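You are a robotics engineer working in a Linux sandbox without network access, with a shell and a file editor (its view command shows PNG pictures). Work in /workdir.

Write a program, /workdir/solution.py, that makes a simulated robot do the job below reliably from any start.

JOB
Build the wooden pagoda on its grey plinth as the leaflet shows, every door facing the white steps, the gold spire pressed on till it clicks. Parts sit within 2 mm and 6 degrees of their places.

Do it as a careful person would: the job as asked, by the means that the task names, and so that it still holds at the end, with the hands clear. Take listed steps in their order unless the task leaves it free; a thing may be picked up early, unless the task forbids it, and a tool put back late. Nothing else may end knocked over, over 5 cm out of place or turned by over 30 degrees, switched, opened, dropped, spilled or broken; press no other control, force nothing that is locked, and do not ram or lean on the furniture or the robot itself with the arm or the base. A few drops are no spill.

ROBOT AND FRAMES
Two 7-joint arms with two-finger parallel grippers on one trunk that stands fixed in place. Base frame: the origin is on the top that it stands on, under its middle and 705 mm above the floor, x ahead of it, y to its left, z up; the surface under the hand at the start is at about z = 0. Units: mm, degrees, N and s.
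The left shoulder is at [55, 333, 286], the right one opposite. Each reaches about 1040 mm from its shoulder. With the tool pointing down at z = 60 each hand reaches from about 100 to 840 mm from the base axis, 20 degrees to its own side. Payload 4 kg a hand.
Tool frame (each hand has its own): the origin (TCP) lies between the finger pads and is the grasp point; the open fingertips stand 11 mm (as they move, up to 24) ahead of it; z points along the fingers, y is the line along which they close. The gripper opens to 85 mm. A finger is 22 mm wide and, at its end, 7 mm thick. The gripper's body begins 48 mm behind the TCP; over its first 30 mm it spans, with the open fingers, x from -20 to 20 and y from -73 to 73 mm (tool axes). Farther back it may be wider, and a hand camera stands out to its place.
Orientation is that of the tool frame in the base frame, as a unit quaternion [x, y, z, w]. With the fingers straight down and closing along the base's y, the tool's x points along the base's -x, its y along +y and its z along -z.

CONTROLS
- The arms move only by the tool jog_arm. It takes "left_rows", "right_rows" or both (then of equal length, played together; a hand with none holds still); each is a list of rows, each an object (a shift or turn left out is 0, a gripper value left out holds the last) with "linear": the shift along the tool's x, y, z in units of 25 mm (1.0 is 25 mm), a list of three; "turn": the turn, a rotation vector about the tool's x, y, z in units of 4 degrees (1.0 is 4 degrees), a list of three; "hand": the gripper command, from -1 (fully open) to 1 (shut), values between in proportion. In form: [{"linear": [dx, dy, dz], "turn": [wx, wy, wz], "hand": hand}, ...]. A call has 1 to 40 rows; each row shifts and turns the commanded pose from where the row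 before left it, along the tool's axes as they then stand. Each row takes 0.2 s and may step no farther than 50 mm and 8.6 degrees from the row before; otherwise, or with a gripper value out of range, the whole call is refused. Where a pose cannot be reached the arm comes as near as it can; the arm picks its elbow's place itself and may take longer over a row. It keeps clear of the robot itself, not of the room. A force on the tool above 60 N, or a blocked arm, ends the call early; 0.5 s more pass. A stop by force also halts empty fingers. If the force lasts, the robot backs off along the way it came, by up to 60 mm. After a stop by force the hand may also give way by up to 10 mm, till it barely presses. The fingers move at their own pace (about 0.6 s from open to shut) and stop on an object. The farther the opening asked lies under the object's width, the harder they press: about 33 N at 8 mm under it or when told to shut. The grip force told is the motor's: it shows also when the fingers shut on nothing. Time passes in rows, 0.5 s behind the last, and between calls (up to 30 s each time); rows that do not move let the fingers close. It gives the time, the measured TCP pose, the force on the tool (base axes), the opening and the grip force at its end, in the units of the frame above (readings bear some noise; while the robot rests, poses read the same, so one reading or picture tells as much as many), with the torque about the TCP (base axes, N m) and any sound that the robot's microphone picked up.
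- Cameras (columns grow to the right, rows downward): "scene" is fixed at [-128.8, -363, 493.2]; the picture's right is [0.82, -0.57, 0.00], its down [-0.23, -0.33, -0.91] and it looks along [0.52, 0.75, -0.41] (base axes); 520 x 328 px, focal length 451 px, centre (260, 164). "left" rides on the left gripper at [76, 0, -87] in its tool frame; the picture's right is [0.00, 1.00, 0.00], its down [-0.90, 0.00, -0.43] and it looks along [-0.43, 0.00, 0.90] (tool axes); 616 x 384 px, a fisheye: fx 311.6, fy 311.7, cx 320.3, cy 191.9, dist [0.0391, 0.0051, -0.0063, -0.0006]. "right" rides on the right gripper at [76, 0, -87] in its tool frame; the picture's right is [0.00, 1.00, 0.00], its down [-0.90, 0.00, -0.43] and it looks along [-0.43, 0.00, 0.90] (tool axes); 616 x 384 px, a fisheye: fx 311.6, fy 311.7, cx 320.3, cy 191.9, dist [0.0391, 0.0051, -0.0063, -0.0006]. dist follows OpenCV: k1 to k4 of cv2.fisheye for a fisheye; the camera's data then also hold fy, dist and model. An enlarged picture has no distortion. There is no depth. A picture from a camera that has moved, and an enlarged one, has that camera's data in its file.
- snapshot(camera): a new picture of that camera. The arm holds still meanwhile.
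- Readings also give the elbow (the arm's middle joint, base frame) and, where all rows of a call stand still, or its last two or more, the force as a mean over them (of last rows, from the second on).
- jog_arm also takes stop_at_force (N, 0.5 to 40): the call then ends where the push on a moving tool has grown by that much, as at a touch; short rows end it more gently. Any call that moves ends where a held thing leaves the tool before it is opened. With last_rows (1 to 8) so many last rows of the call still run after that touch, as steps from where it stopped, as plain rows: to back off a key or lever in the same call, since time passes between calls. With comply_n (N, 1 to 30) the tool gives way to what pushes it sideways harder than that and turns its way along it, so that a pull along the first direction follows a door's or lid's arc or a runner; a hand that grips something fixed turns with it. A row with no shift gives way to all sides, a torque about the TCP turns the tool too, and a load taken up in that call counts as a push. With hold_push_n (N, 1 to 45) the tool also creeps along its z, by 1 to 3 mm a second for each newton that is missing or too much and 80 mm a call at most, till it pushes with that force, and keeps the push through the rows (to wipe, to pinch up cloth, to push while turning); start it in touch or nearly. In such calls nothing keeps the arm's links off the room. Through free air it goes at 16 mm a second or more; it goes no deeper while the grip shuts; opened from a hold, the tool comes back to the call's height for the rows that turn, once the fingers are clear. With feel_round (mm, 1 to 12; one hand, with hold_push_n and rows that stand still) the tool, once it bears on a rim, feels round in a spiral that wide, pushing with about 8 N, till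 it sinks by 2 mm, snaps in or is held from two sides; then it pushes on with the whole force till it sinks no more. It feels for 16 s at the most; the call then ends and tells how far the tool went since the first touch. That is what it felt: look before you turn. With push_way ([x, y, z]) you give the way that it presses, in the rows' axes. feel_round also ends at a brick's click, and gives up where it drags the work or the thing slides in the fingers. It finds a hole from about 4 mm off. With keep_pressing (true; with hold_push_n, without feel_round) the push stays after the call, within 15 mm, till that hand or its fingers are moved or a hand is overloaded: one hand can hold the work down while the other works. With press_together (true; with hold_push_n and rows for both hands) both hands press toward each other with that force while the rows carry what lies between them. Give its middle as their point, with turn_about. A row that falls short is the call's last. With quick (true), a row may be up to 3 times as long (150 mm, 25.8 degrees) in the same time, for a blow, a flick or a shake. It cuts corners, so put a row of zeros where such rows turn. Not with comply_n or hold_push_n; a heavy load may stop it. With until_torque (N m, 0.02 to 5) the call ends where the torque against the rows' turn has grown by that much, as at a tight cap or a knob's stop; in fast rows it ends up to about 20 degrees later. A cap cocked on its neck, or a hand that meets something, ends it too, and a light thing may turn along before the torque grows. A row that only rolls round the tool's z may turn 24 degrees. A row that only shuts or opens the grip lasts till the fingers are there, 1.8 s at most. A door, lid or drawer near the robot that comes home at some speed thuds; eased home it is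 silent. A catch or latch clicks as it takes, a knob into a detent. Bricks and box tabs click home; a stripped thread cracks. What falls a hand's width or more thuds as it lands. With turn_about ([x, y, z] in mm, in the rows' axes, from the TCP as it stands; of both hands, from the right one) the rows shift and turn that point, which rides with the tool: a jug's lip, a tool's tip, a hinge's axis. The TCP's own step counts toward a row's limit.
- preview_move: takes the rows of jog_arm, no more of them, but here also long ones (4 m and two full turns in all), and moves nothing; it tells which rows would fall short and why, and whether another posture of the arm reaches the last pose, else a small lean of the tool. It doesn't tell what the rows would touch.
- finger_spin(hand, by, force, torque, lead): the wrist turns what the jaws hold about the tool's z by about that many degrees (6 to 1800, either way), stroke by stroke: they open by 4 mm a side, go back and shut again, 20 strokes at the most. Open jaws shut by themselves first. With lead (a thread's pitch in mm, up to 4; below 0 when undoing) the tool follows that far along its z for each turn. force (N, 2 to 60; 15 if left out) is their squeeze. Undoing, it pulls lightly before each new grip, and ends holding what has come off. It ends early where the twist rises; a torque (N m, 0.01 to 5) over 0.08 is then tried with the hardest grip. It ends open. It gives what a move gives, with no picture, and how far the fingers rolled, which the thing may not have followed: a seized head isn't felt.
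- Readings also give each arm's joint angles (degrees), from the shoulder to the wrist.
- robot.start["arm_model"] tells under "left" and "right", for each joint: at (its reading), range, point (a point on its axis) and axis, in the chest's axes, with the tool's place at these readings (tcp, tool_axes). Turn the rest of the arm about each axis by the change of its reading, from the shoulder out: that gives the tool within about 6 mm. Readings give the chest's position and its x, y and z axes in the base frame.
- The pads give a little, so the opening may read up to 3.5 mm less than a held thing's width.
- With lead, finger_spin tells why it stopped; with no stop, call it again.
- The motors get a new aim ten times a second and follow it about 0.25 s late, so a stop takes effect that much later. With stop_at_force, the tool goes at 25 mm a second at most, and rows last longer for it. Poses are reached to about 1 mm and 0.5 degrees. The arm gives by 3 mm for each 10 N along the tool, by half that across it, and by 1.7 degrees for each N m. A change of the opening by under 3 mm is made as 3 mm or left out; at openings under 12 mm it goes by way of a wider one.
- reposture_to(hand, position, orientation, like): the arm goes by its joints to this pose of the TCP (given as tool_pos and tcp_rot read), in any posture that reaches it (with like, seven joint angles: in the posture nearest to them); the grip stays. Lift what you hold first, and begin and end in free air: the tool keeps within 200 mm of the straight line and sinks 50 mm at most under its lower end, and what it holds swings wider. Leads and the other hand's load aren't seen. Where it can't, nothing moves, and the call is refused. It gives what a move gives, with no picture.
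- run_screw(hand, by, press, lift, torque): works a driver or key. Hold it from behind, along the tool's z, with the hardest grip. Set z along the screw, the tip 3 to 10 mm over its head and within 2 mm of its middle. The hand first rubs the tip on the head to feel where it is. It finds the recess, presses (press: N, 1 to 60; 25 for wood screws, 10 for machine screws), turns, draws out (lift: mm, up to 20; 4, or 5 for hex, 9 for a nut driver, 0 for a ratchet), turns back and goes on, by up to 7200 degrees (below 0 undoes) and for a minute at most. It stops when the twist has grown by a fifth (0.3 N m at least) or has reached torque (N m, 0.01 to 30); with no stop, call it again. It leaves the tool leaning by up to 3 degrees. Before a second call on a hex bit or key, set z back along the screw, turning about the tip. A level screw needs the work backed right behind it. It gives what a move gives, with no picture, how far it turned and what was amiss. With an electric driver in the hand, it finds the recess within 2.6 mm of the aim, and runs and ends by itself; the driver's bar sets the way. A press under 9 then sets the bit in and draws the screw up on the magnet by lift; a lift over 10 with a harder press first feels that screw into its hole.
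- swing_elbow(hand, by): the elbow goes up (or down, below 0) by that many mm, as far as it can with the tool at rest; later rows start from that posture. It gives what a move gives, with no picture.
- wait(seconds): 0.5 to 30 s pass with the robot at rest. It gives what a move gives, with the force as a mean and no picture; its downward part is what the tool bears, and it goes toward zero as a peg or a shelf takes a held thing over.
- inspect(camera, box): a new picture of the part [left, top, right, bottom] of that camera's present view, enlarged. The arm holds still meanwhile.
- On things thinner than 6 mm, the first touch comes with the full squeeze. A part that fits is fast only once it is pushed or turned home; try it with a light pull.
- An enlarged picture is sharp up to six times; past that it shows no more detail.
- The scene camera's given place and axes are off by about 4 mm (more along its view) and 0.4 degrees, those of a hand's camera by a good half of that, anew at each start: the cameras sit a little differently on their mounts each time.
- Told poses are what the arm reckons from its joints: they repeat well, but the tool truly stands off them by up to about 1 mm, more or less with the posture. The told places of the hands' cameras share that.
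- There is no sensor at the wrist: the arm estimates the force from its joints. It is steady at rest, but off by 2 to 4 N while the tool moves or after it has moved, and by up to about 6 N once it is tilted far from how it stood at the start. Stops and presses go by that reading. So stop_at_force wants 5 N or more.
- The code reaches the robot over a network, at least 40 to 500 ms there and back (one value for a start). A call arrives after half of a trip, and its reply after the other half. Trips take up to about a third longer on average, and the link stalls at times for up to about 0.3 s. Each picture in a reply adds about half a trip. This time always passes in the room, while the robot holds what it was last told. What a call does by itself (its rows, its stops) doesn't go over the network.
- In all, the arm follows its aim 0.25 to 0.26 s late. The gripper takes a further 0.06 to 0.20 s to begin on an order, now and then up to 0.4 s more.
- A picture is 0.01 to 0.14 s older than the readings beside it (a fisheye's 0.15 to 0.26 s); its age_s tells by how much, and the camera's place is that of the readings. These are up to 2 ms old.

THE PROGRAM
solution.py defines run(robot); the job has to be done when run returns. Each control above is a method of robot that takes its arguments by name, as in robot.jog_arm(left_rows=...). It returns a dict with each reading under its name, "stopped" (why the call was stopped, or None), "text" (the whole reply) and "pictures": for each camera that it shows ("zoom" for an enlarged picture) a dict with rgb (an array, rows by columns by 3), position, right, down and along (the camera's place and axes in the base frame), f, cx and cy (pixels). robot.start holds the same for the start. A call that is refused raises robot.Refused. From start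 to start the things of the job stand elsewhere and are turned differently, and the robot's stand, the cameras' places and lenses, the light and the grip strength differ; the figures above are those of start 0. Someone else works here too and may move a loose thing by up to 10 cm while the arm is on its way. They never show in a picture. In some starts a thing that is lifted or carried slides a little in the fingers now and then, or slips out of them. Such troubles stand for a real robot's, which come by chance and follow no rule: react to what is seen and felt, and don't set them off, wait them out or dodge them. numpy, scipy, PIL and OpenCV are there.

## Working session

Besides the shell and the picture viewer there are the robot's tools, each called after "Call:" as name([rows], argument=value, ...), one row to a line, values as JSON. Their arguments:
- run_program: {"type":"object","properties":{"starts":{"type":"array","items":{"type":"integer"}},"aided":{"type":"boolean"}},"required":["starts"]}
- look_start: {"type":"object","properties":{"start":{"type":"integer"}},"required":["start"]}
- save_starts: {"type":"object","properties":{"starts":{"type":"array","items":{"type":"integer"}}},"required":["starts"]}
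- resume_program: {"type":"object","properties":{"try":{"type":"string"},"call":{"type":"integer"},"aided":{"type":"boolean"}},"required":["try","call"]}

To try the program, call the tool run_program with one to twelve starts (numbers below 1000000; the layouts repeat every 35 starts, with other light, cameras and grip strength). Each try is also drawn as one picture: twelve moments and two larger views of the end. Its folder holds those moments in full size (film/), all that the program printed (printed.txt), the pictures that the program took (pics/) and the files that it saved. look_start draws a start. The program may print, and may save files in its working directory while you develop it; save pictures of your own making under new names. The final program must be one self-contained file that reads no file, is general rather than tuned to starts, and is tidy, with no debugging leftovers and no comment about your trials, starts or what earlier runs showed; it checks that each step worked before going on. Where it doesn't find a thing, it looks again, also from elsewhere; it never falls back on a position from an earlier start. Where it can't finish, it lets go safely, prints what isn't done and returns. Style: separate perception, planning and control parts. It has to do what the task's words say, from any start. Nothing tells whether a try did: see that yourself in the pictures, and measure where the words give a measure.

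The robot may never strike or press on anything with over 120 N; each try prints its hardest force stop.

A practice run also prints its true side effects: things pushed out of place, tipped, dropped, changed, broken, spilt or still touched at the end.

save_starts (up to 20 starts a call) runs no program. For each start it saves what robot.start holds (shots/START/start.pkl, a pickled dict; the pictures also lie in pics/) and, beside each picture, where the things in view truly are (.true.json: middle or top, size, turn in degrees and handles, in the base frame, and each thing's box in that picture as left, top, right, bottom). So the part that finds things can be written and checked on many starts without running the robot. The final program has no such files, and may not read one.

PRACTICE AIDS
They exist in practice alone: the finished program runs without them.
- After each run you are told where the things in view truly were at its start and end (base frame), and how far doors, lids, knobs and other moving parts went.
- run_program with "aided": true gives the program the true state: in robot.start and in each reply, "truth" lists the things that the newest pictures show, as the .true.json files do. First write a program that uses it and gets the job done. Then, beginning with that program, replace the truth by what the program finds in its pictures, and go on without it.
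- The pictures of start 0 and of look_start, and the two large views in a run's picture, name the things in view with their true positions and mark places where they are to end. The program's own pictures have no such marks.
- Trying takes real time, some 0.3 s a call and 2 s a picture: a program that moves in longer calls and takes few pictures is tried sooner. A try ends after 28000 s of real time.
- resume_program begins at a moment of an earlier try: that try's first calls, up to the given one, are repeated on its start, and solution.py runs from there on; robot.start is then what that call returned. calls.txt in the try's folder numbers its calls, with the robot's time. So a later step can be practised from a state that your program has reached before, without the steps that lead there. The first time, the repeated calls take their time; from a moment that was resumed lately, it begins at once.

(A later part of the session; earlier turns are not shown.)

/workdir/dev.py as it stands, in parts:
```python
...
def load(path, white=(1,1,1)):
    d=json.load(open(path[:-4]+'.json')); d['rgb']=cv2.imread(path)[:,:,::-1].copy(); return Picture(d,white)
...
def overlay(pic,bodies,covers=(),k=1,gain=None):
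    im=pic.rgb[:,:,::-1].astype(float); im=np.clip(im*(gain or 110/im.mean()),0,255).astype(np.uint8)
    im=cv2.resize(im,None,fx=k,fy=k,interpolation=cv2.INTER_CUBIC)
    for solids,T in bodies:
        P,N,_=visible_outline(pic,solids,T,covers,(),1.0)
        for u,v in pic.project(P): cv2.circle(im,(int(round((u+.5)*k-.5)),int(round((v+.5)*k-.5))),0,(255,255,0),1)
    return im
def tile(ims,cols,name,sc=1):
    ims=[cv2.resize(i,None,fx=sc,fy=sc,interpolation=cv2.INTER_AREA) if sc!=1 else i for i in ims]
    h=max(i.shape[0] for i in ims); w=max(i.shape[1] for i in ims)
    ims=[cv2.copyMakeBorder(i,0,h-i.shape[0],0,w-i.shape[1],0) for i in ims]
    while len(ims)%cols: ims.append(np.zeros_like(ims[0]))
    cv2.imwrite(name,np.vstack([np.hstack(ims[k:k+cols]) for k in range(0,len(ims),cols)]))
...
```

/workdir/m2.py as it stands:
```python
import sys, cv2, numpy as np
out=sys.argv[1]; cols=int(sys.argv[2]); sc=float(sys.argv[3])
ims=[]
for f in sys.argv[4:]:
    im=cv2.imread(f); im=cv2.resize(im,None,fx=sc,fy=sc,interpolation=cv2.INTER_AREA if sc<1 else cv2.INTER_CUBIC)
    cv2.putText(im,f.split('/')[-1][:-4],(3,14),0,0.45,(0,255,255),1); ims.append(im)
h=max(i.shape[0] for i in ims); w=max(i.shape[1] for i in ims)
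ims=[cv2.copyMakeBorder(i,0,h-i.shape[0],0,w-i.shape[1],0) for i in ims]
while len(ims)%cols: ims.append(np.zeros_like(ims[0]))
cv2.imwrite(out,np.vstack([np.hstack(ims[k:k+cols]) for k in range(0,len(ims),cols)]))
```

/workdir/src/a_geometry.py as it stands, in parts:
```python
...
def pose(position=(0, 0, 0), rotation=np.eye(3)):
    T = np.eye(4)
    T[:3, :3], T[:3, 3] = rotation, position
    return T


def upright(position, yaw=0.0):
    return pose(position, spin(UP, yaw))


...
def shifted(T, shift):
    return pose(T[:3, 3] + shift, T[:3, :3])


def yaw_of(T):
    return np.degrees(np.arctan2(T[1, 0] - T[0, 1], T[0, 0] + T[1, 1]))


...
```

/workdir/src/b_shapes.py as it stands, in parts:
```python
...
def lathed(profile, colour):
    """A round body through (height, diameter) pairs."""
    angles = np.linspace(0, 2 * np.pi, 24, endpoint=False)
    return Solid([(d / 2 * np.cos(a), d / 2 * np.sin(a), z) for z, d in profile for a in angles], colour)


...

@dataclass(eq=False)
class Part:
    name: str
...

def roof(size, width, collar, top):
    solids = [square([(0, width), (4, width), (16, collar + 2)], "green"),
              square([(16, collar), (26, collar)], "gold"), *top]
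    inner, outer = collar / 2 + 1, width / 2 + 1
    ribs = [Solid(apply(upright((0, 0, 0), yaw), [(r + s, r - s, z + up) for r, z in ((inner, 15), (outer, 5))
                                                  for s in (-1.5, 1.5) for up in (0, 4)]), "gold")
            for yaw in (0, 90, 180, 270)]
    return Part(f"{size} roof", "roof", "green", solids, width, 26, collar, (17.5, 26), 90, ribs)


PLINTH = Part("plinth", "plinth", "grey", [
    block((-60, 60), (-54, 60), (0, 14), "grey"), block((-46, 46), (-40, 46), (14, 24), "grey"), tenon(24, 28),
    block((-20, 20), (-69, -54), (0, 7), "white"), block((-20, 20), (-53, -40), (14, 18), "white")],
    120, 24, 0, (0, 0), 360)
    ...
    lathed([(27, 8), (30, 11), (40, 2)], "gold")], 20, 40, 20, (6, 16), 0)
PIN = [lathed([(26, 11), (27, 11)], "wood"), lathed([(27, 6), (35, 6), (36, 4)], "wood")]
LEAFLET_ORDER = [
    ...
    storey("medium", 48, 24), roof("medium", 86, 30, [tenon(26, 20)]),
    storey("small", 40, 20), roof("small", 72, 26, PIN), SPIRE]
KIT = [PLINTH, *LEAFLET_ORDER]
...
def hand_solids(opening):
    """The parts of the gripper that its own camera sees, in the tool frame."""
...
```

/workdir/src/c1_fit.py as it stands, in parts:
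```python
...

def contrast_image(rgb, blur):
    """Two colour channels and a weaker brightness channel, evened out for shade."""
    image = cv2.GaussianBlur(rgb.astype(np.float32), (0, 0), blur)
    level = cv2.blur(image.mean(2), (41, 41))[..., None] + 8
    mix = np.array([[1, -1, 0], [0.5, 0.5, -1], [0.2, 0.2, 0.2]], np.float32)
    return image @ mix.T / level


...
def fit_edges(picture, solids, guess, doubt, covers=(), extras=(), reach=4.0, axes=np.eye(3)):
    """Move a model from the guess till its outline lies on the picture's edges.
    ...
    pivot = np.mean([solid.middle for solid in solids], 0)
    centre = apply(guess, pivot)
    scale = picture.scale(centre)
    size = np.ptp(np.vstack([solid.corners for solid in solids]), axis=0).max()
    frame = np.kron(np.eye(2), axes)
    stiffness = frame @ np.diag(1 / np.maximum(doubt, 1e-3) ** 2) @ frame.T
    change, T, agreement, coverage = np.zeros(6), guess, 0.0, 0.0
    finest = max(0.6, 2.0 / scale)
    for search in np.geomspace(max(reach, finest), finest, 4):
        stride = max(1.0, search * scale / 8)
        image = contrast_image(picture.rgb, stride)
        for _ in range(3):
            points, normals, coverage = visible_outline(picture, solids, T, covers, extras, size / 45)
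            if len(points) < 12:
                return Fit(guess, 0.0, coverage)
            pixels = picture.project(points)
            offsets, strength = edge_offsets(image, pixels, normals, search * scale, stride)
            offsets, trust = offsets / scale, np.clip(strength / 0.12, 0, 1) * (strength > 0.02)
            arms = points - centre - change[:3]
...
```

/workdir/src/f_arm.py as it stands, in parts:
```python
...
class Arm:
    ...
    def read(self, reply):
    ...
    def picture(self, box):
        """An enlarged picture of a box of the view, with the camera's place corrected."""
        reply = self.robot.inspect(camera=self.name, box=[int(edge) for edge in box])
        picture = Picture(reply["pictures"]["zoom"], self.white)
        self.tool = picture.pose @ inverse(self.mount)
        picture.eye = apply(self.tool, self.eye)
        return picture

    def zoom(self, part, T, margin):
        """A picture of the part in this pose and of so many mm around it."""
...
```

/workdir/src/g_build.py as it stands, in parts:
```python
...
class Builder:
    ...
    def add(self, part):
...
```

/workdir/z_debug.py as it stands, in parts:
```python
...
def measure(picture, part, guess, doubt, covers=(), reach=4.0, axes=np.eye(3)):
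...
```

```bash
cd /workdir && cat >> dev.py <<'EOF'
def fits(d):
    out=[]; f=open(d+'/fits.pkl','rb'); z=sorted(glob.glob(d+'/pics/*zoom.png'))
    while True:
        try: r=pickle.load(f)
        except EOFError: return out
        r['file']=z[r['n']]; r['P']=[p for p in KIT if p.name==r['part']][0]; out.append(r)
def fpic(r):
    p=load(r['file'],r['white']); p.eye=r['eye']; return p
def fover(r,T=None):
    im=overlay(fpic(r),[(r['P'].solids,r['pose'] if T is None else T)]); cv2.putText(im,f"{r['n']} {r['who']} {r['part']}",(4,16),0,0.55,(255,255,255),1); return im
EOF
cat > p5.py <<'EOF'
exec(open('dev.py').read())
ims=[]
for d in ('runs/011_start0','runs/011_start13','runs/011_start20'):
    F=fits(d); ims.append(fover([r for r in F if r['part']=='plinth'][0]))
F=fits('runs/011_start13'); ims.append(fover([r for r in F if r['who']=='measure_load'][1]))
tile(ims,2,'v/a.png',1)
EOF
python p5.py; sed -n '/^pressed/,$p' runs/011_start8/printed.txt | cut -c1-400 | head -30
```

```text
pressed [3.59 3.66 3.62] clock: 375.5
left_tool_pos: [488.8, 237.6, 820.4]
left_tcp_rot: [0.826, -0.085, 0.554, 0.059]
left_ft_force: [-0.8, -0.7, -1.1]
left_wrist_torque: [0.08, -0.05, -0.17]
left_gripper_width: 84.8
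left_gripper_force: 0.2
left_joint angles: [11.5, -7.7, -0.2, 49.4, -0.4, 70.7, 0.0]
left_elbow: [6.2, 346.8, 702.9]
right_tool_pos: [326.5, -68.7, 236.8]
right_tcp_rot: [0.959, 0.284, 0.017, -0.006]
right_ft_force: [-0.4, -1.6, 2.7]
right_wrist_torque: [0.06, 0.0, -0.08]
right_gripper_width: 20.1
right_gripper_force: 24.6
right_joint angles: [44.0, 11.9, -0.6, 106.9, 0.5, 59.1, -11.7]
right_elbow: [125.9, -273.9, 698.1]
right joints allow a turn about the tool's z of: [170.0, -260.0]
chest position: [-0.1, -0.1, 286.0]
chest axes: [[1.0, 0.0, 0.0], [0.0, 1.0, 0.0], [0.0, 0.0, 1.0]]
stopped in row 22 (right hand): the force on the tool changed by as much as was asked; the commanded pose now lies on the row's line, as far along as the tool got ['stopped', 'text', 'clock', 'left_tool_pos', 'left_tcp_rot', 'left_ft_force', 'left_wrist_torque', 'left_gripper_width', 'left_gripper_force', 'left_joint angles', 'left_elbow', 'right_tool_pos', 'right_tcp_rot', 'right_ft_force', 'righ
first fit spire [[325.5 -69.7 207.4] y-26.2 t0.7 c0.49 a0.98 v1.00]
second fit spire [[325.4 -69.8 207.3] y-17.1 t0.7 c0.50 a0.97 v1.00]
SETBACK the spire is not where it was



                                                                                                                                                                                                                                                                                                                                                                                                                
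```

View /workdir/v/a.png

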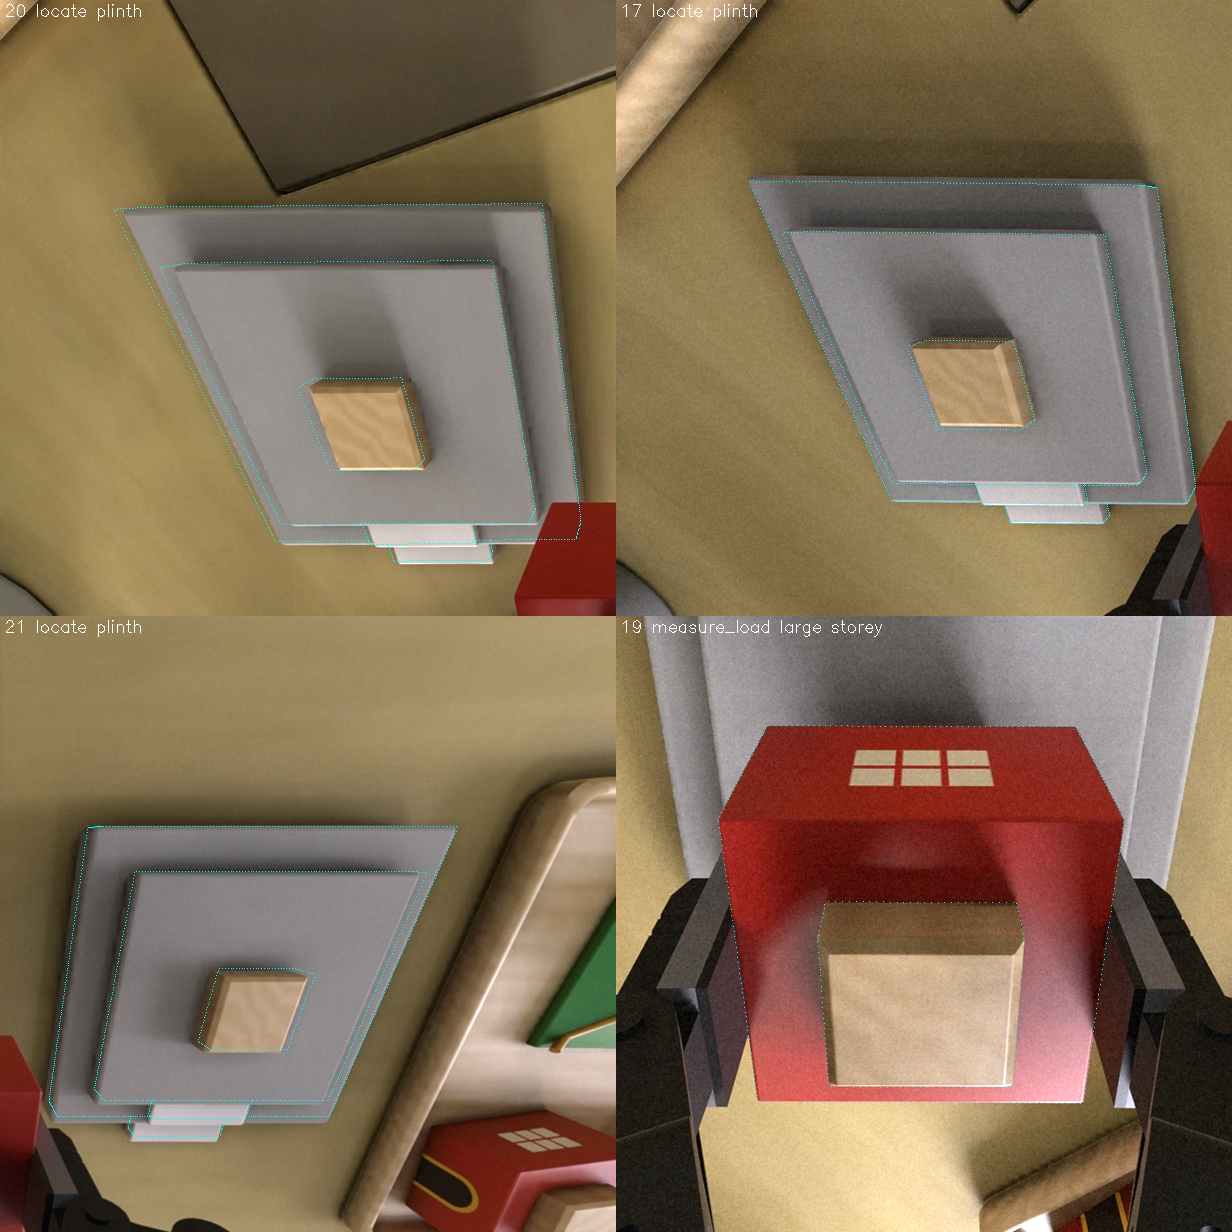

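```bash
cd /workdir && grep -E "located|held|lowered|closed" runs/011_start8/printed.txt | cut -c1-150 | tail -22; tail -22 runs/011_start8/calls.txt | tr '\n' ';'; grep -n "" runs/011_start13/calls.txt | sed -n 34,56p | cut -d: -f2 | tr '\n' ';'
```

```text
located small storey [[ 265.5 -313.4    4.5] y76.8 t0.1 c0.74 a1.00 v1.00] change [-4.6 -1.2 -1.4]
located small storey [[ 268.5 -312.2    5.5] y76.5 t0.1 c0.89 a1.00 v1.00] change [3.  1.2 1. ]
located small storey [[ 268.1 -311.1    5.4] y-103.5 t0.1 c0.93 a1.00 v1.00] change [-0.5  1.1 -0.1]
closed 40.0 [-0.3  0.7  0.2]
located medium roof [[325.7 -69.1 117.7] y63.3 t0.1 c0.81 a1.00 v0.87] change [1.5 2.1 0.8]
held small storey [[302.5 -59.1 182.3] y63.3 t0.3 c0.82 a1.00 v0.82] change [-0.13 -0.18  0.49] [-0.   0.3  0.1]
held small storey [[325.7 -68.3 163.4] y63.2 t0.1 c0.82 a1.00 v0.82] change [ 0.04 -0.03  0.01] [0. 0. 0.]
lowered small storey [-0.04 -0.8  -0.13] [-0.7  1.3 -0.1] stopped in row 11 (left hand):
located small storey [[325.9 -69.  143.2] y63.4 t0.2 c0.92 a1.00 v1.00] change [ 0.2  0.9 -0.4]
located small roof [[345.8 173.2   4.7] y6.4 t0.1 c0.97 a0.86 v1.00] change [-2.3 -1.5  0.3]
closed 26.0 [ 0.4  0.4 -0.5]
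located small storey [[325.1 -71.7 142. ] y63.5 t0.0 c0.88 a1.00 v1.00] change [-0.7 -2.7 -1.7]
held small roof [[237.4 -23.5 218.6] y-26.6 t0.3 c0.86 a0.96 v0.73] change [ 2.19  0.84 -1.21] [-0.2 -0.1 -0. ]
held small roof [[324.5 -71.9 196.1] y-26.2 t0.3 c0.82 a0.94 v0.73] change [ 0.04  0.03 -0.01] [-0.  -0.1  0. ]
lowered small roof [-0.66  0.83  1.14] [ 1.8 -0.6 -0.1] stopped in row 11 (right hand)
located small roof [[324.5 -71.5 177.2] y-26.6 t0.4 c0.73 a0.94 v1.00] change [ 0.  -0.7  0.1]
located spire [[234.7 281.9   6.3] y0.6 t0.2 c1.00 a0.94 v1.00] change [-3.  -1.6  0. ]
closed 20.1 [ 1.4 -1.4 -0.3]
located small roof [[324.  -71.6 176.6] y-26.7 t0.2 c0.64 a0.96 v1.00] change [-0.5 -0.   0.7]
held spire [[303.9 -85.  242.2] y-26.4 t0.8 c0.95 a1.00 v0.72] change [ 0.99 -0.43  0.04] [ 0.  -0.8  0. ]
held spire [[323.8 -71.8 222.6] y-26.6 t0.1 c0.89 a0.99 v0.72] change [ 0.04 -0.01 -0.08] [ 0. -0.  0.]
lowered spire [0.13 0.87 4.  ] [ 1.3 -0.3 -1.8] stopped in row 9 (right hand):
180 347.0 s jog_arm;181 349.9 s jog_arm;182 350.4 s inspect;183 351.9 s jog_arm;184 353.4 s jog_arm;185 355.3 s jog_arm;186 358.7 s reposture_to;187 360.1 s wait;188 360.7 s inspect;189 361.5 s inspect;190 363.2 s jog_arm;191 364.8 s jog_arm;192 365.3 s inspect;193 367.2 s jog_arm;194 370.0 s jog_arm;195 375.5 s jog_arm;196 376.9 s jog_arm;197 378.5 s jog_arm;198 380.4 s jog_arm;199 380.9 s inspect;200 381.8 s inspect;201 382.6 s inspect;34 57.9 s jog_arm;35 60.2 s reposture_to;36 61.3 s wait;37 61.4 s inspect;38 61.6 s inspect;39 63.6 s jog_arm;40 64.8 s jog_arm;41 64.8 s inspect;42 66.1 s jog_arm;43 68.2 s jog_arm;44 69.3 s jog_arm;45 71.1 s reposture_to;46 72.1 s wait;47 72.2 s inspect;48 72.4 s inspect;49 74.4 s jog_arm;50 75.6 s jog_arm;51 75.7 s inspect;52 76.9 s jog_arm;53 79.0 s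 jog_arm;54 80.1 s jog_arm;55 81.9 s reposture_to;56 83.0 s wait;
```

```bash
cd /workdir && cat > solution.py <<'EOF'
def show(tag,r):
    ex=[l for l in r['text'].split('\n') if not l.startswith(('left','right','chest','clock'))]
    print(tag,r['clock'],r['right_tool_pos'],r['right_tcp_rot'],r['right_ft_force'],r['right_wrist_torque'],r['right_gripper_width'],ex)
def run(robot):
    show('start',robot.start)
    for n in (10,20,30,38,45):
        show(n,robot.jog_arm(right_rows=[{}]*8,hold_push_n=n,keep_pressing=True))
    robot.inspect(camera='right',box=[250,150,390,290])
    show('up',robot.jog_arm(right_rows=[{'linear':[0,0,-0.1]}]*2))
EOF
```

```text
(no output)
```

Call:
resume_program(try="011_start8", call=194)

```text
start 8: the program ran to its end; ended at 385 s after 7 calls; force stops 0; side effects: pagoda small roof is still touched; pagoda spire is still touched; picture: runs/012_start8/film.png
truly, at the start (base frame, mm): pagoda plinth middle [328.0, -70.0, 17.0], turned 63.0 degrees; large pagoda storey middle [246.0, 188.0, 28.0], turned -12.0 degrees; large pagoda roof middle [332.0, 306.0, 24.0], turned -86.0 degrees; medium pagoda storey middle [267.0, -227.0, 28.0], turned -171.0 degrees; medium pagoda roof middle [367.0, -266.0, 24.0], turned -92.0 degrees; small pagoda storey middle [268.0, -311.0, 28.0], turned -103.0 degrees; small pagoda roof middle [346.0, 175.0, 24.0], turned -84.0 degrees; pagoda spire middle [235.0, 284.0, 26.0], turned -92.0 degrees; leaflet middle [596.0, -121.0, 133.0], turned -92.0 degrees; teal fish ball middle [478.0, 284.0, 52.0], turned -90.0 degrees; green and orange spiky ball middle [579.0, 269.0, 59.0], turned 11.0 degrees; wooden play tray middle [298.0, 242.0, 7.0], turned -92.0 degrees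; pink and blue spiky ball middle [535.0, 369.0, 59.0], turned 13.0 degrees; clear scalloped dish middle [531.0, 308.0, 15.0], turned -90.0 degrees; wooden play tray middle [323.0, -267.0, 7.0], turned -89.0 degrees; grey plush raccoon middle [719.0, 226.0, 90.0]
truly, at the end (base frame, mm): pagoda plinth middle [328.0, -70.0, 17.0], turned 63.0 degrees; large pagoda storey middle [324.0, -68.0, 46.0], turned 63.0 degrees; large pagoda roof middle [325.0, -68.0, 76.0], turned -27.0 degrees; medium pagoda storey middle [325.0, -68.0, 106.0], turned 63.0 degrees; medium pagoda roof middle [326.0, -68.0, 135.0], turned -27.0 degrees; small pagoda storey middle [327.0, -67.0, 165.0], turned 63.0 degrees; small pagoda roof middle [327.0, -68.0, 195.0], turned -117.0 degrees; pagoda spire middle [327.0, -68.0, 226.0], turned -121.0 degrees; wooden play tray middle [323.0, -267.0, 7.0], turned -89.0 degrees; leaflet middle [596.0, -121.0, 133.0], turned -92.0 degrees; curtain middle [532.0, 544.0, 681.0], its own corners [[800.0, 584.0, 9.0], [304.0, 438.0, 9.0], [340.0, 454.0, 1655.0], [793.0, 585.0, 1655.0]], 2% lying open; wooden play tray middle [298.0, 242.0, 7.0], turned -92.0 degrees; green stacking ring middle [365.0, -415.0, 9.0], turned -90.0 degrees; teal fish ball middle [478.0, 284.0, 52.0], turned -90.0 degrees; yellow stacking ring middle [500.0, -425.0, 61.0], turned -90.0 degrees; orange stacking ring middle [500.0, -425.0, 43.0], turned -90.0 degrees
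start 370.0 [323.5, -71.1, 237.2] [0.959, 0.284, 0.008, -0.002] [1.3, -0.3, -1.8] [-0.08, 0.32, 0.1] 20.1 ['heard: snap', "stopped in row 9 (right hand): the force on the tool changed by as much as was asked; the commanded pose now lies on the row's line, as far along as the tool got"]
10 372.5 [324.1, -70.8, 236.6] [0.959, 0.284, 0.012, -0.004] [0.5, -0.4, 10.2] [-0.14, -0.01, -0.03] 20.1 []
20 375.1 [325.0, -69.5, 236.2] [0.959, 0.284, 0.015, -0.005] [-0.8, -1.4, 20.0] [-0.11, -0.06, -0.03] 20.1 []
30 377.6 [325.9, -68.7, 236.1] [0.959, 0.284, 0.017, -0.007] [-1.6, -2.2, 29.7] [-0.07, -0.19, -0.02] 20.1 []
38 380.2 [325.5, -68.9, 227.3] [0.959, 0.284, 0.014, -0.005] [-2.4, -2.2, 31.4] [-0.16, 0.05, 0.05] 20.1 []
45 382.8 [326.4, -68.7, 227.2] [0.958, 0.285, 0.015, -0.005] [-3.8, -3.3, 43.6] [-0.32, 0.16, 0.04] 20.1 []
up 385.0 [326.1, -68.8, 227.4] [0.959, 0.284, 0.016, -0.003] [-2.1, -2.8, 36.1] [-0.02, 0.04, 0.06] 20.1 []
```

```bash
cd /workdir && cat > solution.py <<'EOF'
import numpy as np
def show(tag,r):
    ex=[l[:60] for l in r['text'].split('\n') if not l.startswith(('left','right','chest','clock'))]
    print(tag,r['clock'],r['right_tool_pos'],r['right_ft_force'],r['right_gripper_width'],ex,[k for k in r if 'hear' in k])
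def run(robot):
    c=robot.snapshot(camera='scene')['pictures']['scene']; d=np.array([324,-68,215])-c['position']
    u=c['cx']+c['f']*(d@c['right'])/(d@c['along']); v=c['cy']+c['f']*(d@c['down'])/(d@c['along'])
    box=[int(u-36),int(v-36),int(u+36),int(v+36)]
    robot.inspect(camera='scene',box=box)
    for k in range(16):
        r=robot.jog_arm(right_rows=[{'linear':[0,0,0.04]},{},{}]); show(k,r)
        if k==6: robot.inspect(camera='scene',box=box)
    show('pull',robot.jog_arm(right_rows=[{'linear':[0,0,-0.04]}]*4))
    robot.jog_arm(right_rows=[{'hand':0}]);robot.jog_arm(right_rows=[{'linear':[0,0,-1]}]*3)
    robot.inspect(camera='scene',box=box)
EOF
```

```text
(no output)
```

Call:
resume_program(try="011_start8", call=193)

```text
start 8: the program ran to its end; ended at 400 s after 23 calls; force stops 0; side effects: none; picture: runs/013_start8/film.png
truly, at the start (base frame, mm): pagoda plinth middle [328.0, -70.0, 17.0], turned 63.0 degrees; large pagoda storey middle [246.0, 188.0, 28.0], turned -12.0 degrees; large pagoda roof middle [332.0, 306.0, 24.0], turned -86.0 degrees; medium pagoda storey middle [267.0, -227.0, 28.0], turned -171.0 degrees; medium pagoda roof middle [367.0, -266.0, 24.0], turned -92.0 degrees; small pagoda storey middle [268.0, -311.0, 28.0], turned -103.0 degrees; small pagoda roof middle [346.0, 175.0, 24.0], turned -84.0 degrees; pagoda spire middle [235.0, 284.0, 26.0], turned -92.0 degrees; leaflet middle [596.0, -121.0, 133.0], turned -92.0 degrees; teal fish ball middle [478.0, 284.0, 52.0], turned -90.0 degrees; green and orange spiky ball middle [579.0, 269.0, 59.0], turned 11.0 degrees; wooden play tray middle [298.0, 242.0, 7.0], turned -92.0 degrees; pink and blue spiky ball middle [535.0, 369.0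, 59.0], turned 13.0 degrees; clear scalloped dish middle [531.0, 308.0, 15.0], turned -90.0 degrees; wooden play tray middle [323.0, -267.0, 7.0], turned -89.0 degrees; grey plush raccoon middle [719.0, 226.0, 90.0]
truly, at the end (base frame, mm): pagoda plinth middle [328.0, -70.0, 17.0], turned 63.0 degrees; large pagoda storey middle [324.0, -69.0, 46.0], turned 63.0 degrees; large pagoda roof middle [324.0, -69.0, 76.0], turned -27.0 degrees; medium pagoda storey middle [325.0, -69.0, 106.0], turned 63.0 degrees; medium pagoda roof middle [325.0, -69.0, 136.0], turned -27.0 degrees; small pagoda storey middle [325.0, -69.0, 166.0], turned 63.0 degrees; small pagoda roof middle [325.0, -69.0, 196.0], turned -117.0 degrees; pagoda spire middle [325.0, -69.0, 226.0], turned -120.0 degrees; curtain middle [532.0, 544.0, 681.0], its own corners [[800.0, 584.0, 9.0], [304.0, 438.0, 9.0], [340.0, 454.0, 1655.0], [793.0, 585.0, 1655.0]], 2% lying open; leaflet middle [596.0, -121.0, 133.0], turned -92.0 degrees; wooden play tray middle [323.0, -267.0, 7.0], turned -89.0 degrees; wooden play tray middle [298.0, 242.0, 7.0], turned -92.0 degrees
0 370.1 [323.6, -71.9, 244.0] [0.4, -0.3, -0.9] 20.1 [] []
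1 371.7 [323.7, -71.7, 243.2] [0.2, 0.4, 0.4] 20.1 [] []
2 373.2 [323.7, -71.6, 243.0] [0.2, 0.7, 1.7] 20.1 [] []
3 374.8 [323.8, -71.6, 241.0] [0.1, 0.4, -1.1] 20.1 [] []
4 376.4 [323.7, -71.6, 240.2] [0.0, 0.4, -1.1] 20.1 [] []
5 377.9 [323.7, -71.4, 239.2] [-0.3, 0.5, -1.3] 20.1 [] []
6 379.4 [323.9, -71.5, 238.2] [-0.5, 0.2, -0.5] 20.1 [] []
7 381.7 [324.0, -71.5, 238.0] [-0.6, 0.2, 1.6] 20.1 [] []
8 383.3 [324.2, -71.3, 237.9] [-0.5, -0.1, 3.7] 20.1 [] []
9 384.9 [324.4, -70.9, 237.8] [-0.4, -0.3, 5.8] 20.1 [] []
10 386.5 [324.4, -70.8, 237.8] [-0.3, -0.2, 5.8] 20.1 [] []
11 388.0 [324.3, -70.9, 237.0] [-0.8, -0.3, 8.0] 20.1 ['heard: snap'] ['heard']
12 389.6 [324.4, -70.8, 237.0] [-0.7, -0.2, 7.9] 20.1 [] []
13 391.1 [324.5, -70.9, 237.0] [-0.7, 0.0, 9.7] 20.1 [] []
14 392.7 [324.2, -70.5, 236.9] [0.0, -0.2, 11.4] 20.1 [] []
15 394.3 [325.1, -70.2, 236.4] [-0.9, -0.2, 13.4] 20.1 [] []
pull 396.1 [324.7, -70.5, 236.5] [0.3, 0.7, 7.6] 20.1 [] []
```

```bash
cd /workdir && python m2.py v/a.png 3 0.7 $(ls runs/013_start8/pics/*zoom.png | tail -3)
```

```text
(no output)
```

View /workdir/v/a.png

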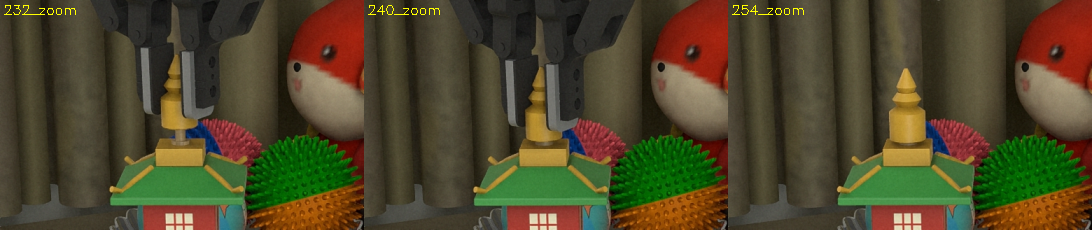

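```bash
cd /workdir && cat > solution.py <<'EOF'
import numpy as np
def show(tag,r):
    ex=[l[:200] for l in r['text'].split('\n') if not l.startswith(('left','right','chest','clock'))]
    print(tag,r['clock'],r['right_tool_pos'],r['right_tcp_rot'],r['right_ft_force'],r['right_wrist_torque'],ex)
def run(robot):
    show('start',robot.start)
    up=lambda n:show('up',robot.jog_arm(right_rows=[{'linear':[0,0,-n/25/5]}]*5))
    z0=robot.start['right_tool_pos'][2]
    def back(r,dx=0,dy=0):
        show('up',robot.jog_arm(right_rows=[{'linear':[0,0,(r['right_tool_pos'][2]-z0)/25/5]}]*5+[{'linear':[dx/25,dy/25,0]}]))
    for k in range(12):
        r=robot.jog_arm(right_rows=[{'linear':[0,0,0.06]},{},{}]); show(k,r)
    back(r,0,2.5)
    r=robot.jog_arm(right_rows=[{'linear':[0,0,0.06]}]*12,stop_at_force=15,comply_n=2); show('comply',r)
    back(r,3,0)
    r=robot.jog_arm(right_rows=[{}]*10,hold_push_n=12,feel_round=4); show('feel',r)
    back(r,0,-5)
    r=robot.jog_arm(right_rows=[{}]*10,hold_push_n=12,feel_round=5); show('feel',r)
    robot.jog_arm(right_rows=[{'hand':-0.8}])
EOF
```

```text
(no output)
```

Call:
resume_program(try="011_start13", call=42)

```text
start 13: the program ran to its end; ended at 101 s after 19 calls; force stops 0; side effects: none; picture: runs/014_start13/film.png
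truly, at the start (base frame, mm): pagoda plinth middle [284.0, -40.0, 17.0], turned -33.0 degrees; large pagoda storey middle [243.0, 155.0, 28.0], turned -10.0 degrees; large pagoda roof middle [325.0, 275.0, 24.0], turned -84.0 degrees; medium pagoda storey middle [253.0, -231.0, 28.0], turned -164.0 degrees; medium pagoda roof middle [357.0, -258.0, 24.0], turned -85.0 degrees; small pagoda storey middle [264.0, -315.0, 28.0], turned -96.0 degrees; small pagoda roof middle [343.0, 145.0, 24.0], turned -82.0 degrees; pagoda spire middle [229.0, 250.0, 26.0], turned -90.0 degrees; teal fish ball middle [478.0, 284.0, 52.0], turned -90.0 degrees; green and orange spiky ball middle [579.0, 269.0, 59.0], turned 11.0 degrees; pink and blue spiky ball middle [535.0, 369.0, 59.0], turned 13.0 degrees; leaflet middle [605.0, -132.0, 133.0], turned -91.0 degrees; clear scalloped dish middle [531.0, 308.0, 15.0], turned -90.0 degrees; grey plush raccoon middle [719.0, 226.0, 90.0]; wooden play tray middle [314.0, -264.0, 7.0], turned -82.0 degrees; wooden play tray middle [293.0, 210.0, 7.0], turned -90.0 degrees
truly, at the end (base frame, mm): pagoda plinth middle [282.0, -40.0, 17.0], turned -33.0 degrees; large pagoda storey middle [284.0, -37.0, 46.0], turned -33.0 degrees; large pagoda roof middle [325.0, 275.0, 24.0], turned -84.0 degrees; medium pagoda storey middle [253.0, -231.0, 28.0], turned -164.0 degrees; medium pagoda roof middle [357.0, -258.0, 24.0], turned -85.0 degrees; small pagoda storey middle [264.0, -315.0, 28.0], turned -96.0 degrees; small pagoda roof middle [343.0, 145.0, 24.0], turned -82.0 degrees; pagoda spire middle [229.0, 250.0, 26.0], turned -90.0 degrees; wooden play tray middle [314.0, -264.0, 7.0], turned -82.0 degrees; wooden play tray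 middle [293.0, 210.0, 7.0], turned -90.0 degrees; curtain middle [532.0, 544.0, 681.0], its own corners [[800.0, 584.0, 9.0], [304.0, 438.0, 9.0], [340.0, 454.0, 1655.0], [793.0, 585.0, 1655.0]], 2% lying open; leaflet middle [605.0, -132.0, 133.0], turned -91.0 degrees; left birch drawer middle [81.0, -256.0, -114.0], slid to 0.0 (shut 0.0, open 304.0); top grey drawer middle [74.0, 186.0, -138.0], slid to 0.0 (shut 0.0, open 296.0); teal fish ball middle [478.0, 284.0, 52.0], turned -90.0 degrees; green stacking ring middle [365.0, -415.0, 9.0], turned -90.0 degrees
truly, parts that move: top grey drawer slides from 0 (shut) to 296 (open) mm: 0 at the start, 0 to 0 on the way, 0 at the end; middle grey drawer slides from 0 (shut) to 296 (open) mm: 0 at the start, 0 to 0 on the way, 0 at the end; left birch drawer slides from 0 (shut) to 304 (open) mm: 0 at the start, 0 to 0 on the way, 0 at the end
start 66.1 [285.2, -36.0, 68.5] [0.879, 0.476, 0.0, -0.001] [-1.1, 0.1, 0.7] [-0.09, -0.19, 0.07] []
0 67.2 [285.0, -36.1, 66.8] [0.879, 0.476, 0.0, -0.001] [-1.3, -0.4, 0.5] [-0.01, -0.22, 0.13] []
1 68.4 [285.0, -35.8, 64.9] [0.879, 0.476, 0.0, -0.001] [-1.3, -0.1, 1.4] [-0.07, -0.18, 0.13] []
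2 69.6 [285.2, -36.1, 63.7] [0.879, 0.476, -0.001, 0.0] [-1.7, 1.2, 1.6] [-0.25, -0.2, 0.11] []
3 70.7 [285.6, -36.1, 63.0] [0.879, 0.476, 0.0, 0.0] [0.2, -0.2, 2.3] [-0.18, -0.16, 0.13] []
4 71.9 [286.1, -36.2, 62.5] [0.879, 0.476, 0.0, 0.001] [-0.5, -0.5, 4.7] [-0.26, -0.31, 0.1] []
5 73.0 [286.1, -36.1, 59.9] [0.879, 0.477, 0.0, 0.001] [1.7, -1.7, 2.7] [-0.17, -0.18, 0.16] []
6 74.2 [286.2, -36.1, 58.0] [0.879, 0.476, 0.0, 0.0] [1.9, -1.3, 3.4] [-0.18, -0.16, 0.18] []
7 75.4 [286.0, -36.2, 56.9] [0.879, 0.476, 0.001, 0.0] [2.9, -0.5, 3.4] [-0.17, -0.1, 0.17] []
8 76.5 [286.1, -36.0, 55.4] [0.879, 0.476, 0.0, 0.0] [2.3, -0.9, 3.7] [-0.26, -0.07, 0.19] []
9 77.7 [286.2, -35.9, 55.4] [0.879, 0.476, 0.0, 0.0] [3.5, -2.1, 6.0] [-0.19, -0.01, 0.14] []
10 78.8 [286.3, -35.7, 55.3] [0.879, 0.476, 0.001, 0.0] [0.5, -2.0, 13.2] [-0.37, -0.31, 0.24] []
11 80.0 [286.4, -35.5, 55.0] [0.879, 0.476, 0.0, 0.001] [1.1, -4.4, 14.1] [0.16, 0.05, 0.02] []
up 81.7 [287.6, -37.1, 64.1] [0.879, 0.476, -0.004, 0.0] [-2.0, -1.0, 2.2] [-0.05, -0.2, 0.03] []
comply 83.5 [286.3, -36.0, 62.3] [0.879, 0.477, -0.004, -0.002] [-2.5, -0.9, 2.7] [0.0, -0.19, 0.08] ["stopped in row 7 (right hand): the force on the tool changed by as much as was asked; the commanded pose now lies on the row's line, as far along as the tool got"]
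up 85.3 [288.0, -33.3, 68.4] [0.879, 0.477, -0.004, -0.002] [0.5, -0.5, 0.1] [-0.05, 0.05, -0.03] []
feel 90.8 [284.9, -35.8, 54.9] [0.88, 0.476, -0.002, 0.002] [-0.2, -0.1, 2.4] [-0.1, -0.03, 0.11] ['the right tool went since the first touch: [-3.5, -3.4, -9.7]', 'stopped in row 10 (right hand): it sank and bears again, or is held from two sides; the commanded pose is now the measured one']
up 92.6 [280.9, -32.6, 68.3] [0.879, 0.476, -0.001, 0.002] [0.2, -0.8, 0.2] [0.07, 0.09, 0.06] []
feel 99.4 [284.8, -36.2, 54.5] [0.878, 0.478, -0.002, 0.002] [0.5, 0.0, 3.4] [-0.01, 0.14, 0.05] ['the right tool went since the first touch: [4.5, -3.2, -9.7]', 'stopped in row 10 (right hand): it sank and bears again, or is held from two sides; the commanded pose is now the measured one']
```

```bash
cd /workdir && python - <<'EOF'
s=open('src/b_shapes.py').read()
s=s.replace('PIN = [lathed([(26, 11), (27, 11)], "wood"), lathed([(27, 6), (35, 6), (36, 4)], "wood")]','PIN = [lathed([(26, 10), (28, 10)], "wood"), lathed([(28, 6), (35, 6), (36, 4)], "wood")]')
s=s.replace('def roof(size, width, collar, top):','def roof(size, width, collar, top, seat=26):').replace('solids, width, 26, collar, (17.5, 26), 90, ribs)','solids, width, seat, collar, (17.5, 26), 90, ribs)').replace('roof("small", 72, 26, PIN)','roof("small", 72, 26, PIN, 28)')
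open('src/b_shapes.py','w').write(s)
s=open('src/c1_fit.py').read()
a=s.index('def contrast_image'); b=s.index('@dataclass\nclass Fit')
s=s[:a]+'''def contrast_image(rgb, blur, shade):
    """Two channels of hue that shadows leave alone, and the brightness with the weight `shade`."""
    image = cv2.GaussianBlur(rgb, (0, 0), blur)
    hue = image / (image.mean(2, keepdims=True) + 8)
    level = cv2.blur(image.mean(2), (41, 41)) + 8
    return np.dstack([hue @ np.float32([[1, 0.5], [-1, 0.5], [0, -1]]), shade * image.mean(2) / level])


'''+s[b:]
s=s.replace('''    for search in np.geomspace(max(reach, finest), finest, 4):''','''    hued = len({solid.colour for solid in solids} - {"grey"}) > 0
    for search, shade in zip(np.geomspace(max(reach, finest), finest, 4), (0.1, 0.1, 0.3, 0.5) if hued else (0.6,) * 4):''')
s=s.replace('contrast_image(picture.rgb, stride)','contrast_image(picture.rgb, stride, shade)')
open('src/c1_fit.py','w').write(s)
EOF
cat > t6.py <<'EOF'
exec(open('dev.py').read())
rng=np.random.default_rng(0); import time
res={}
for d in sys.argv[1:]:
    seen=set()
    for r in fits(d):
        key=(r['part'],r['who'],round(r['pose'][2,3]/20))
        if key in seen or r['n'] in seen: continue
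        seen.add(key); seen.add(r['n']); pic=fpic(r); cov=[(hand_solids(round(r['opening'])),r['tool'])]
        out=[]
        for k in range(4):
            g=shifted(r['pose'],[*(np.array([np.cos(k*1.57+.7),np.sin(k*1.57+.7)])*(4 if r['who']=='locate' else 2)),0])
            out.append(measure(pic,r['P'],g,r['doubt'],cov,6,r['axes']))
        P=np.array([o.pose[:3,3] for o in out]); a=[o.agreement for o in out]
        res.setdefault((r['P'].kind,r['who']),[]).append((np.ptp(P[:,:2],axis=0).max(),min(a),min(o.colour for o in out)))
        if r['part']=='plinth' or np.ptp(P[:,:2],axis=0).max()>0.7: print(d[-7:],r['n'],r['part'],r['who'],P[np.argmax(a)],'spread',np.ptp(P,axis=0),np.round(a,2))
for k,v in res.items(): print(k,len(v),'spread med/max',np.median(v,0)[0].round(2),np.max(v,0)[0].round(2),'agree med/min',np.median(v,0)[1].round(2),np.min(v,0)[1].round(2),'colour min',np.min(v,0)[2].round(2))
EOF
python t6.py runs/011_start*
```

```text
_start0 20 plinth locate [317.02 370.72  -0.45] spread [5.5  1.42 0.33] [0.59 0.37 0.59 0.59]
_start0 34 large storey locate [317.14 373.19  63.31] spread [4.85 3.96 2.35] [0.21 0.26 0.27 0.24]
start13 17 plinth locate [285.18 -35.31   0.63] spread [0.02 0.01 0.03] [0.66 0.65 0.66 0.65]
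start13 29 large storey locate [286.03 -27.57  56.02] spread [ 6.43  7.79 11.9 ] [0.62 0.32 0.34 0.36]
start20 21 plinth locate [326.26 362.85  -1.84] spread [0.07 2.64 0.51] [0.41 0.4  0.26 0.26]
start20 33 large storey locate [331.9  368.6   70.96] spread [2.52 0.95 8.31] [0.33 0.33 0.31 0.33]
_start8 17 plinth locate [323.69 -69.57   1.55] spread [0.01 0.01 0.01] [0.58 0.59 0.58 0.58]
_start8 53 small roof measure_load [237.41 -23.61 218.47] spread [0.65 1.13 0.43] [0.79 0.79 0.99 0.99]
_start8 54 small roof measure_load [324.5  -71.98 195.95] spread [0.57 1.14 0.49] [0.8  0.98 0.99 0.99]
('storey', 'locate') 12 spread med/max 0.01 7.79 agree med/min 1.0 0.21 colour min 0.09
('storey', 'grasp') 6 spread med/max 0.0 0.01 agree med/min 1.0 0.99 colour min 0.57
('plinth', 'locate') 4 spread med/max 1.33 5.5 agree med/min 0.47 0.26 colour min 0.82
('storey', 'measure_load') 12 spread med/max 0.02 0.04 agree med/min 1.0 0.99 colour min 0.65
('roof', 'locate') 6 spread med/max 0.01 0.02 agree med/min 0.97 0.84 colour min 0.73
('roof', 'grasp') 3 spread med/max 0.01 0.02 agree med/min 0.78 0.77 colour min 0.92
('roof', 'measure_load') 6 spread med/max 0.46 1.14 agree med/min 0.87 0.79 colour min 0.77
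('spire', 'locate') 2 spread med/max 0.04 0.05 agree med/min 0.95 0.95 colour min 0.49
('spire', 'grasp') 1 spread med/max 0.01 0.01 agree med/min 0.99 0.99 colour min 0.97
('spire', 'measure_load') 2 spread med/max 0.03 0.04 agree med/min 1.0 0.99 colour min 0.89
```

```bash
cd /workdir && cat > p6.py <<'EOF'
exec(open('dev.py').read())
ims=[]
for d in ('runs/011_start0','runs/011_start13','runs/011_start20','runs/011_start8'):
    F=fits(d); r=[r for r in F if r['part']=='plinth'][0]; pic=fpic(r)
    g=upright([*r['pose'][:2,3],0],yaw_of(r['pose']))
    f=max((fit_edges(pic,[PLINTH.solids[2]],shifted(g,(x,y,0)),[5,5,0.01,0,0,.3],reach=4) for x in (-4,0,4) for y in (-4,0,4)),key=lambda f:f.agreement)
    print(d,f.pose[:3,3],f.agreement)
    ims.append(fover(r,f.pose))
tile(ims,2,'v/a.png',1)
EOF
python p6.py
```

```text
runs/011_start0 [317.97 370.72  -0.  ] 0.9758454106280193
runs/011_start13 [285.5 -36.   -0. ] 0.9951690821256038
runs/011_start20 [325.97 364.42  -0.  ] 0.9903381642512077
runs/011_start8 [323.52 -69.45  -0.  ] 0.9903381642512077
```

View /workdir/v/a.png

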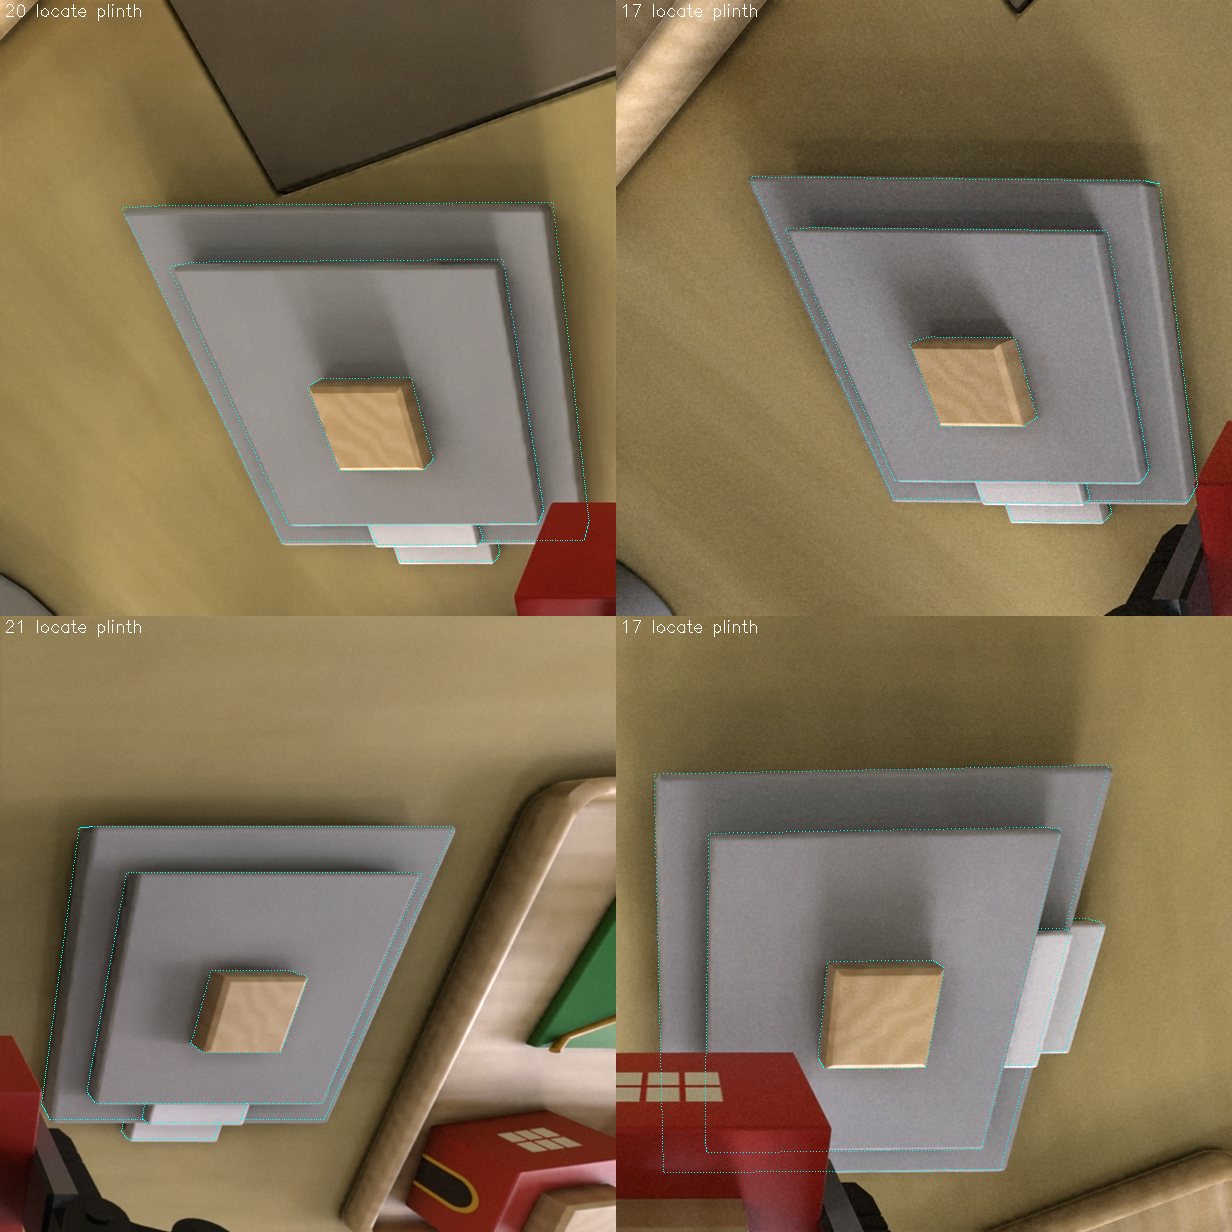

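```bash
cd /workdir && ls src runs | head -40
```

```text
runs:
002_start1
004_start1
005_start1
006_start6
007_start2
007_start7
008_start2
009_start11
009_start12
009_start18
009_start24
009_start3
009_start31
009_start33
009_start7
010_start1
011_start0
011_start13
011_start20
011_start8
012_start8
013_start8
014_start13

src:
a_geometry.py
b_shapes.py
c0_picture.py
c1_fit.py
c2_find.py
d_kinematics.py
e_plan.py
f_arm.py
g_build.py
```

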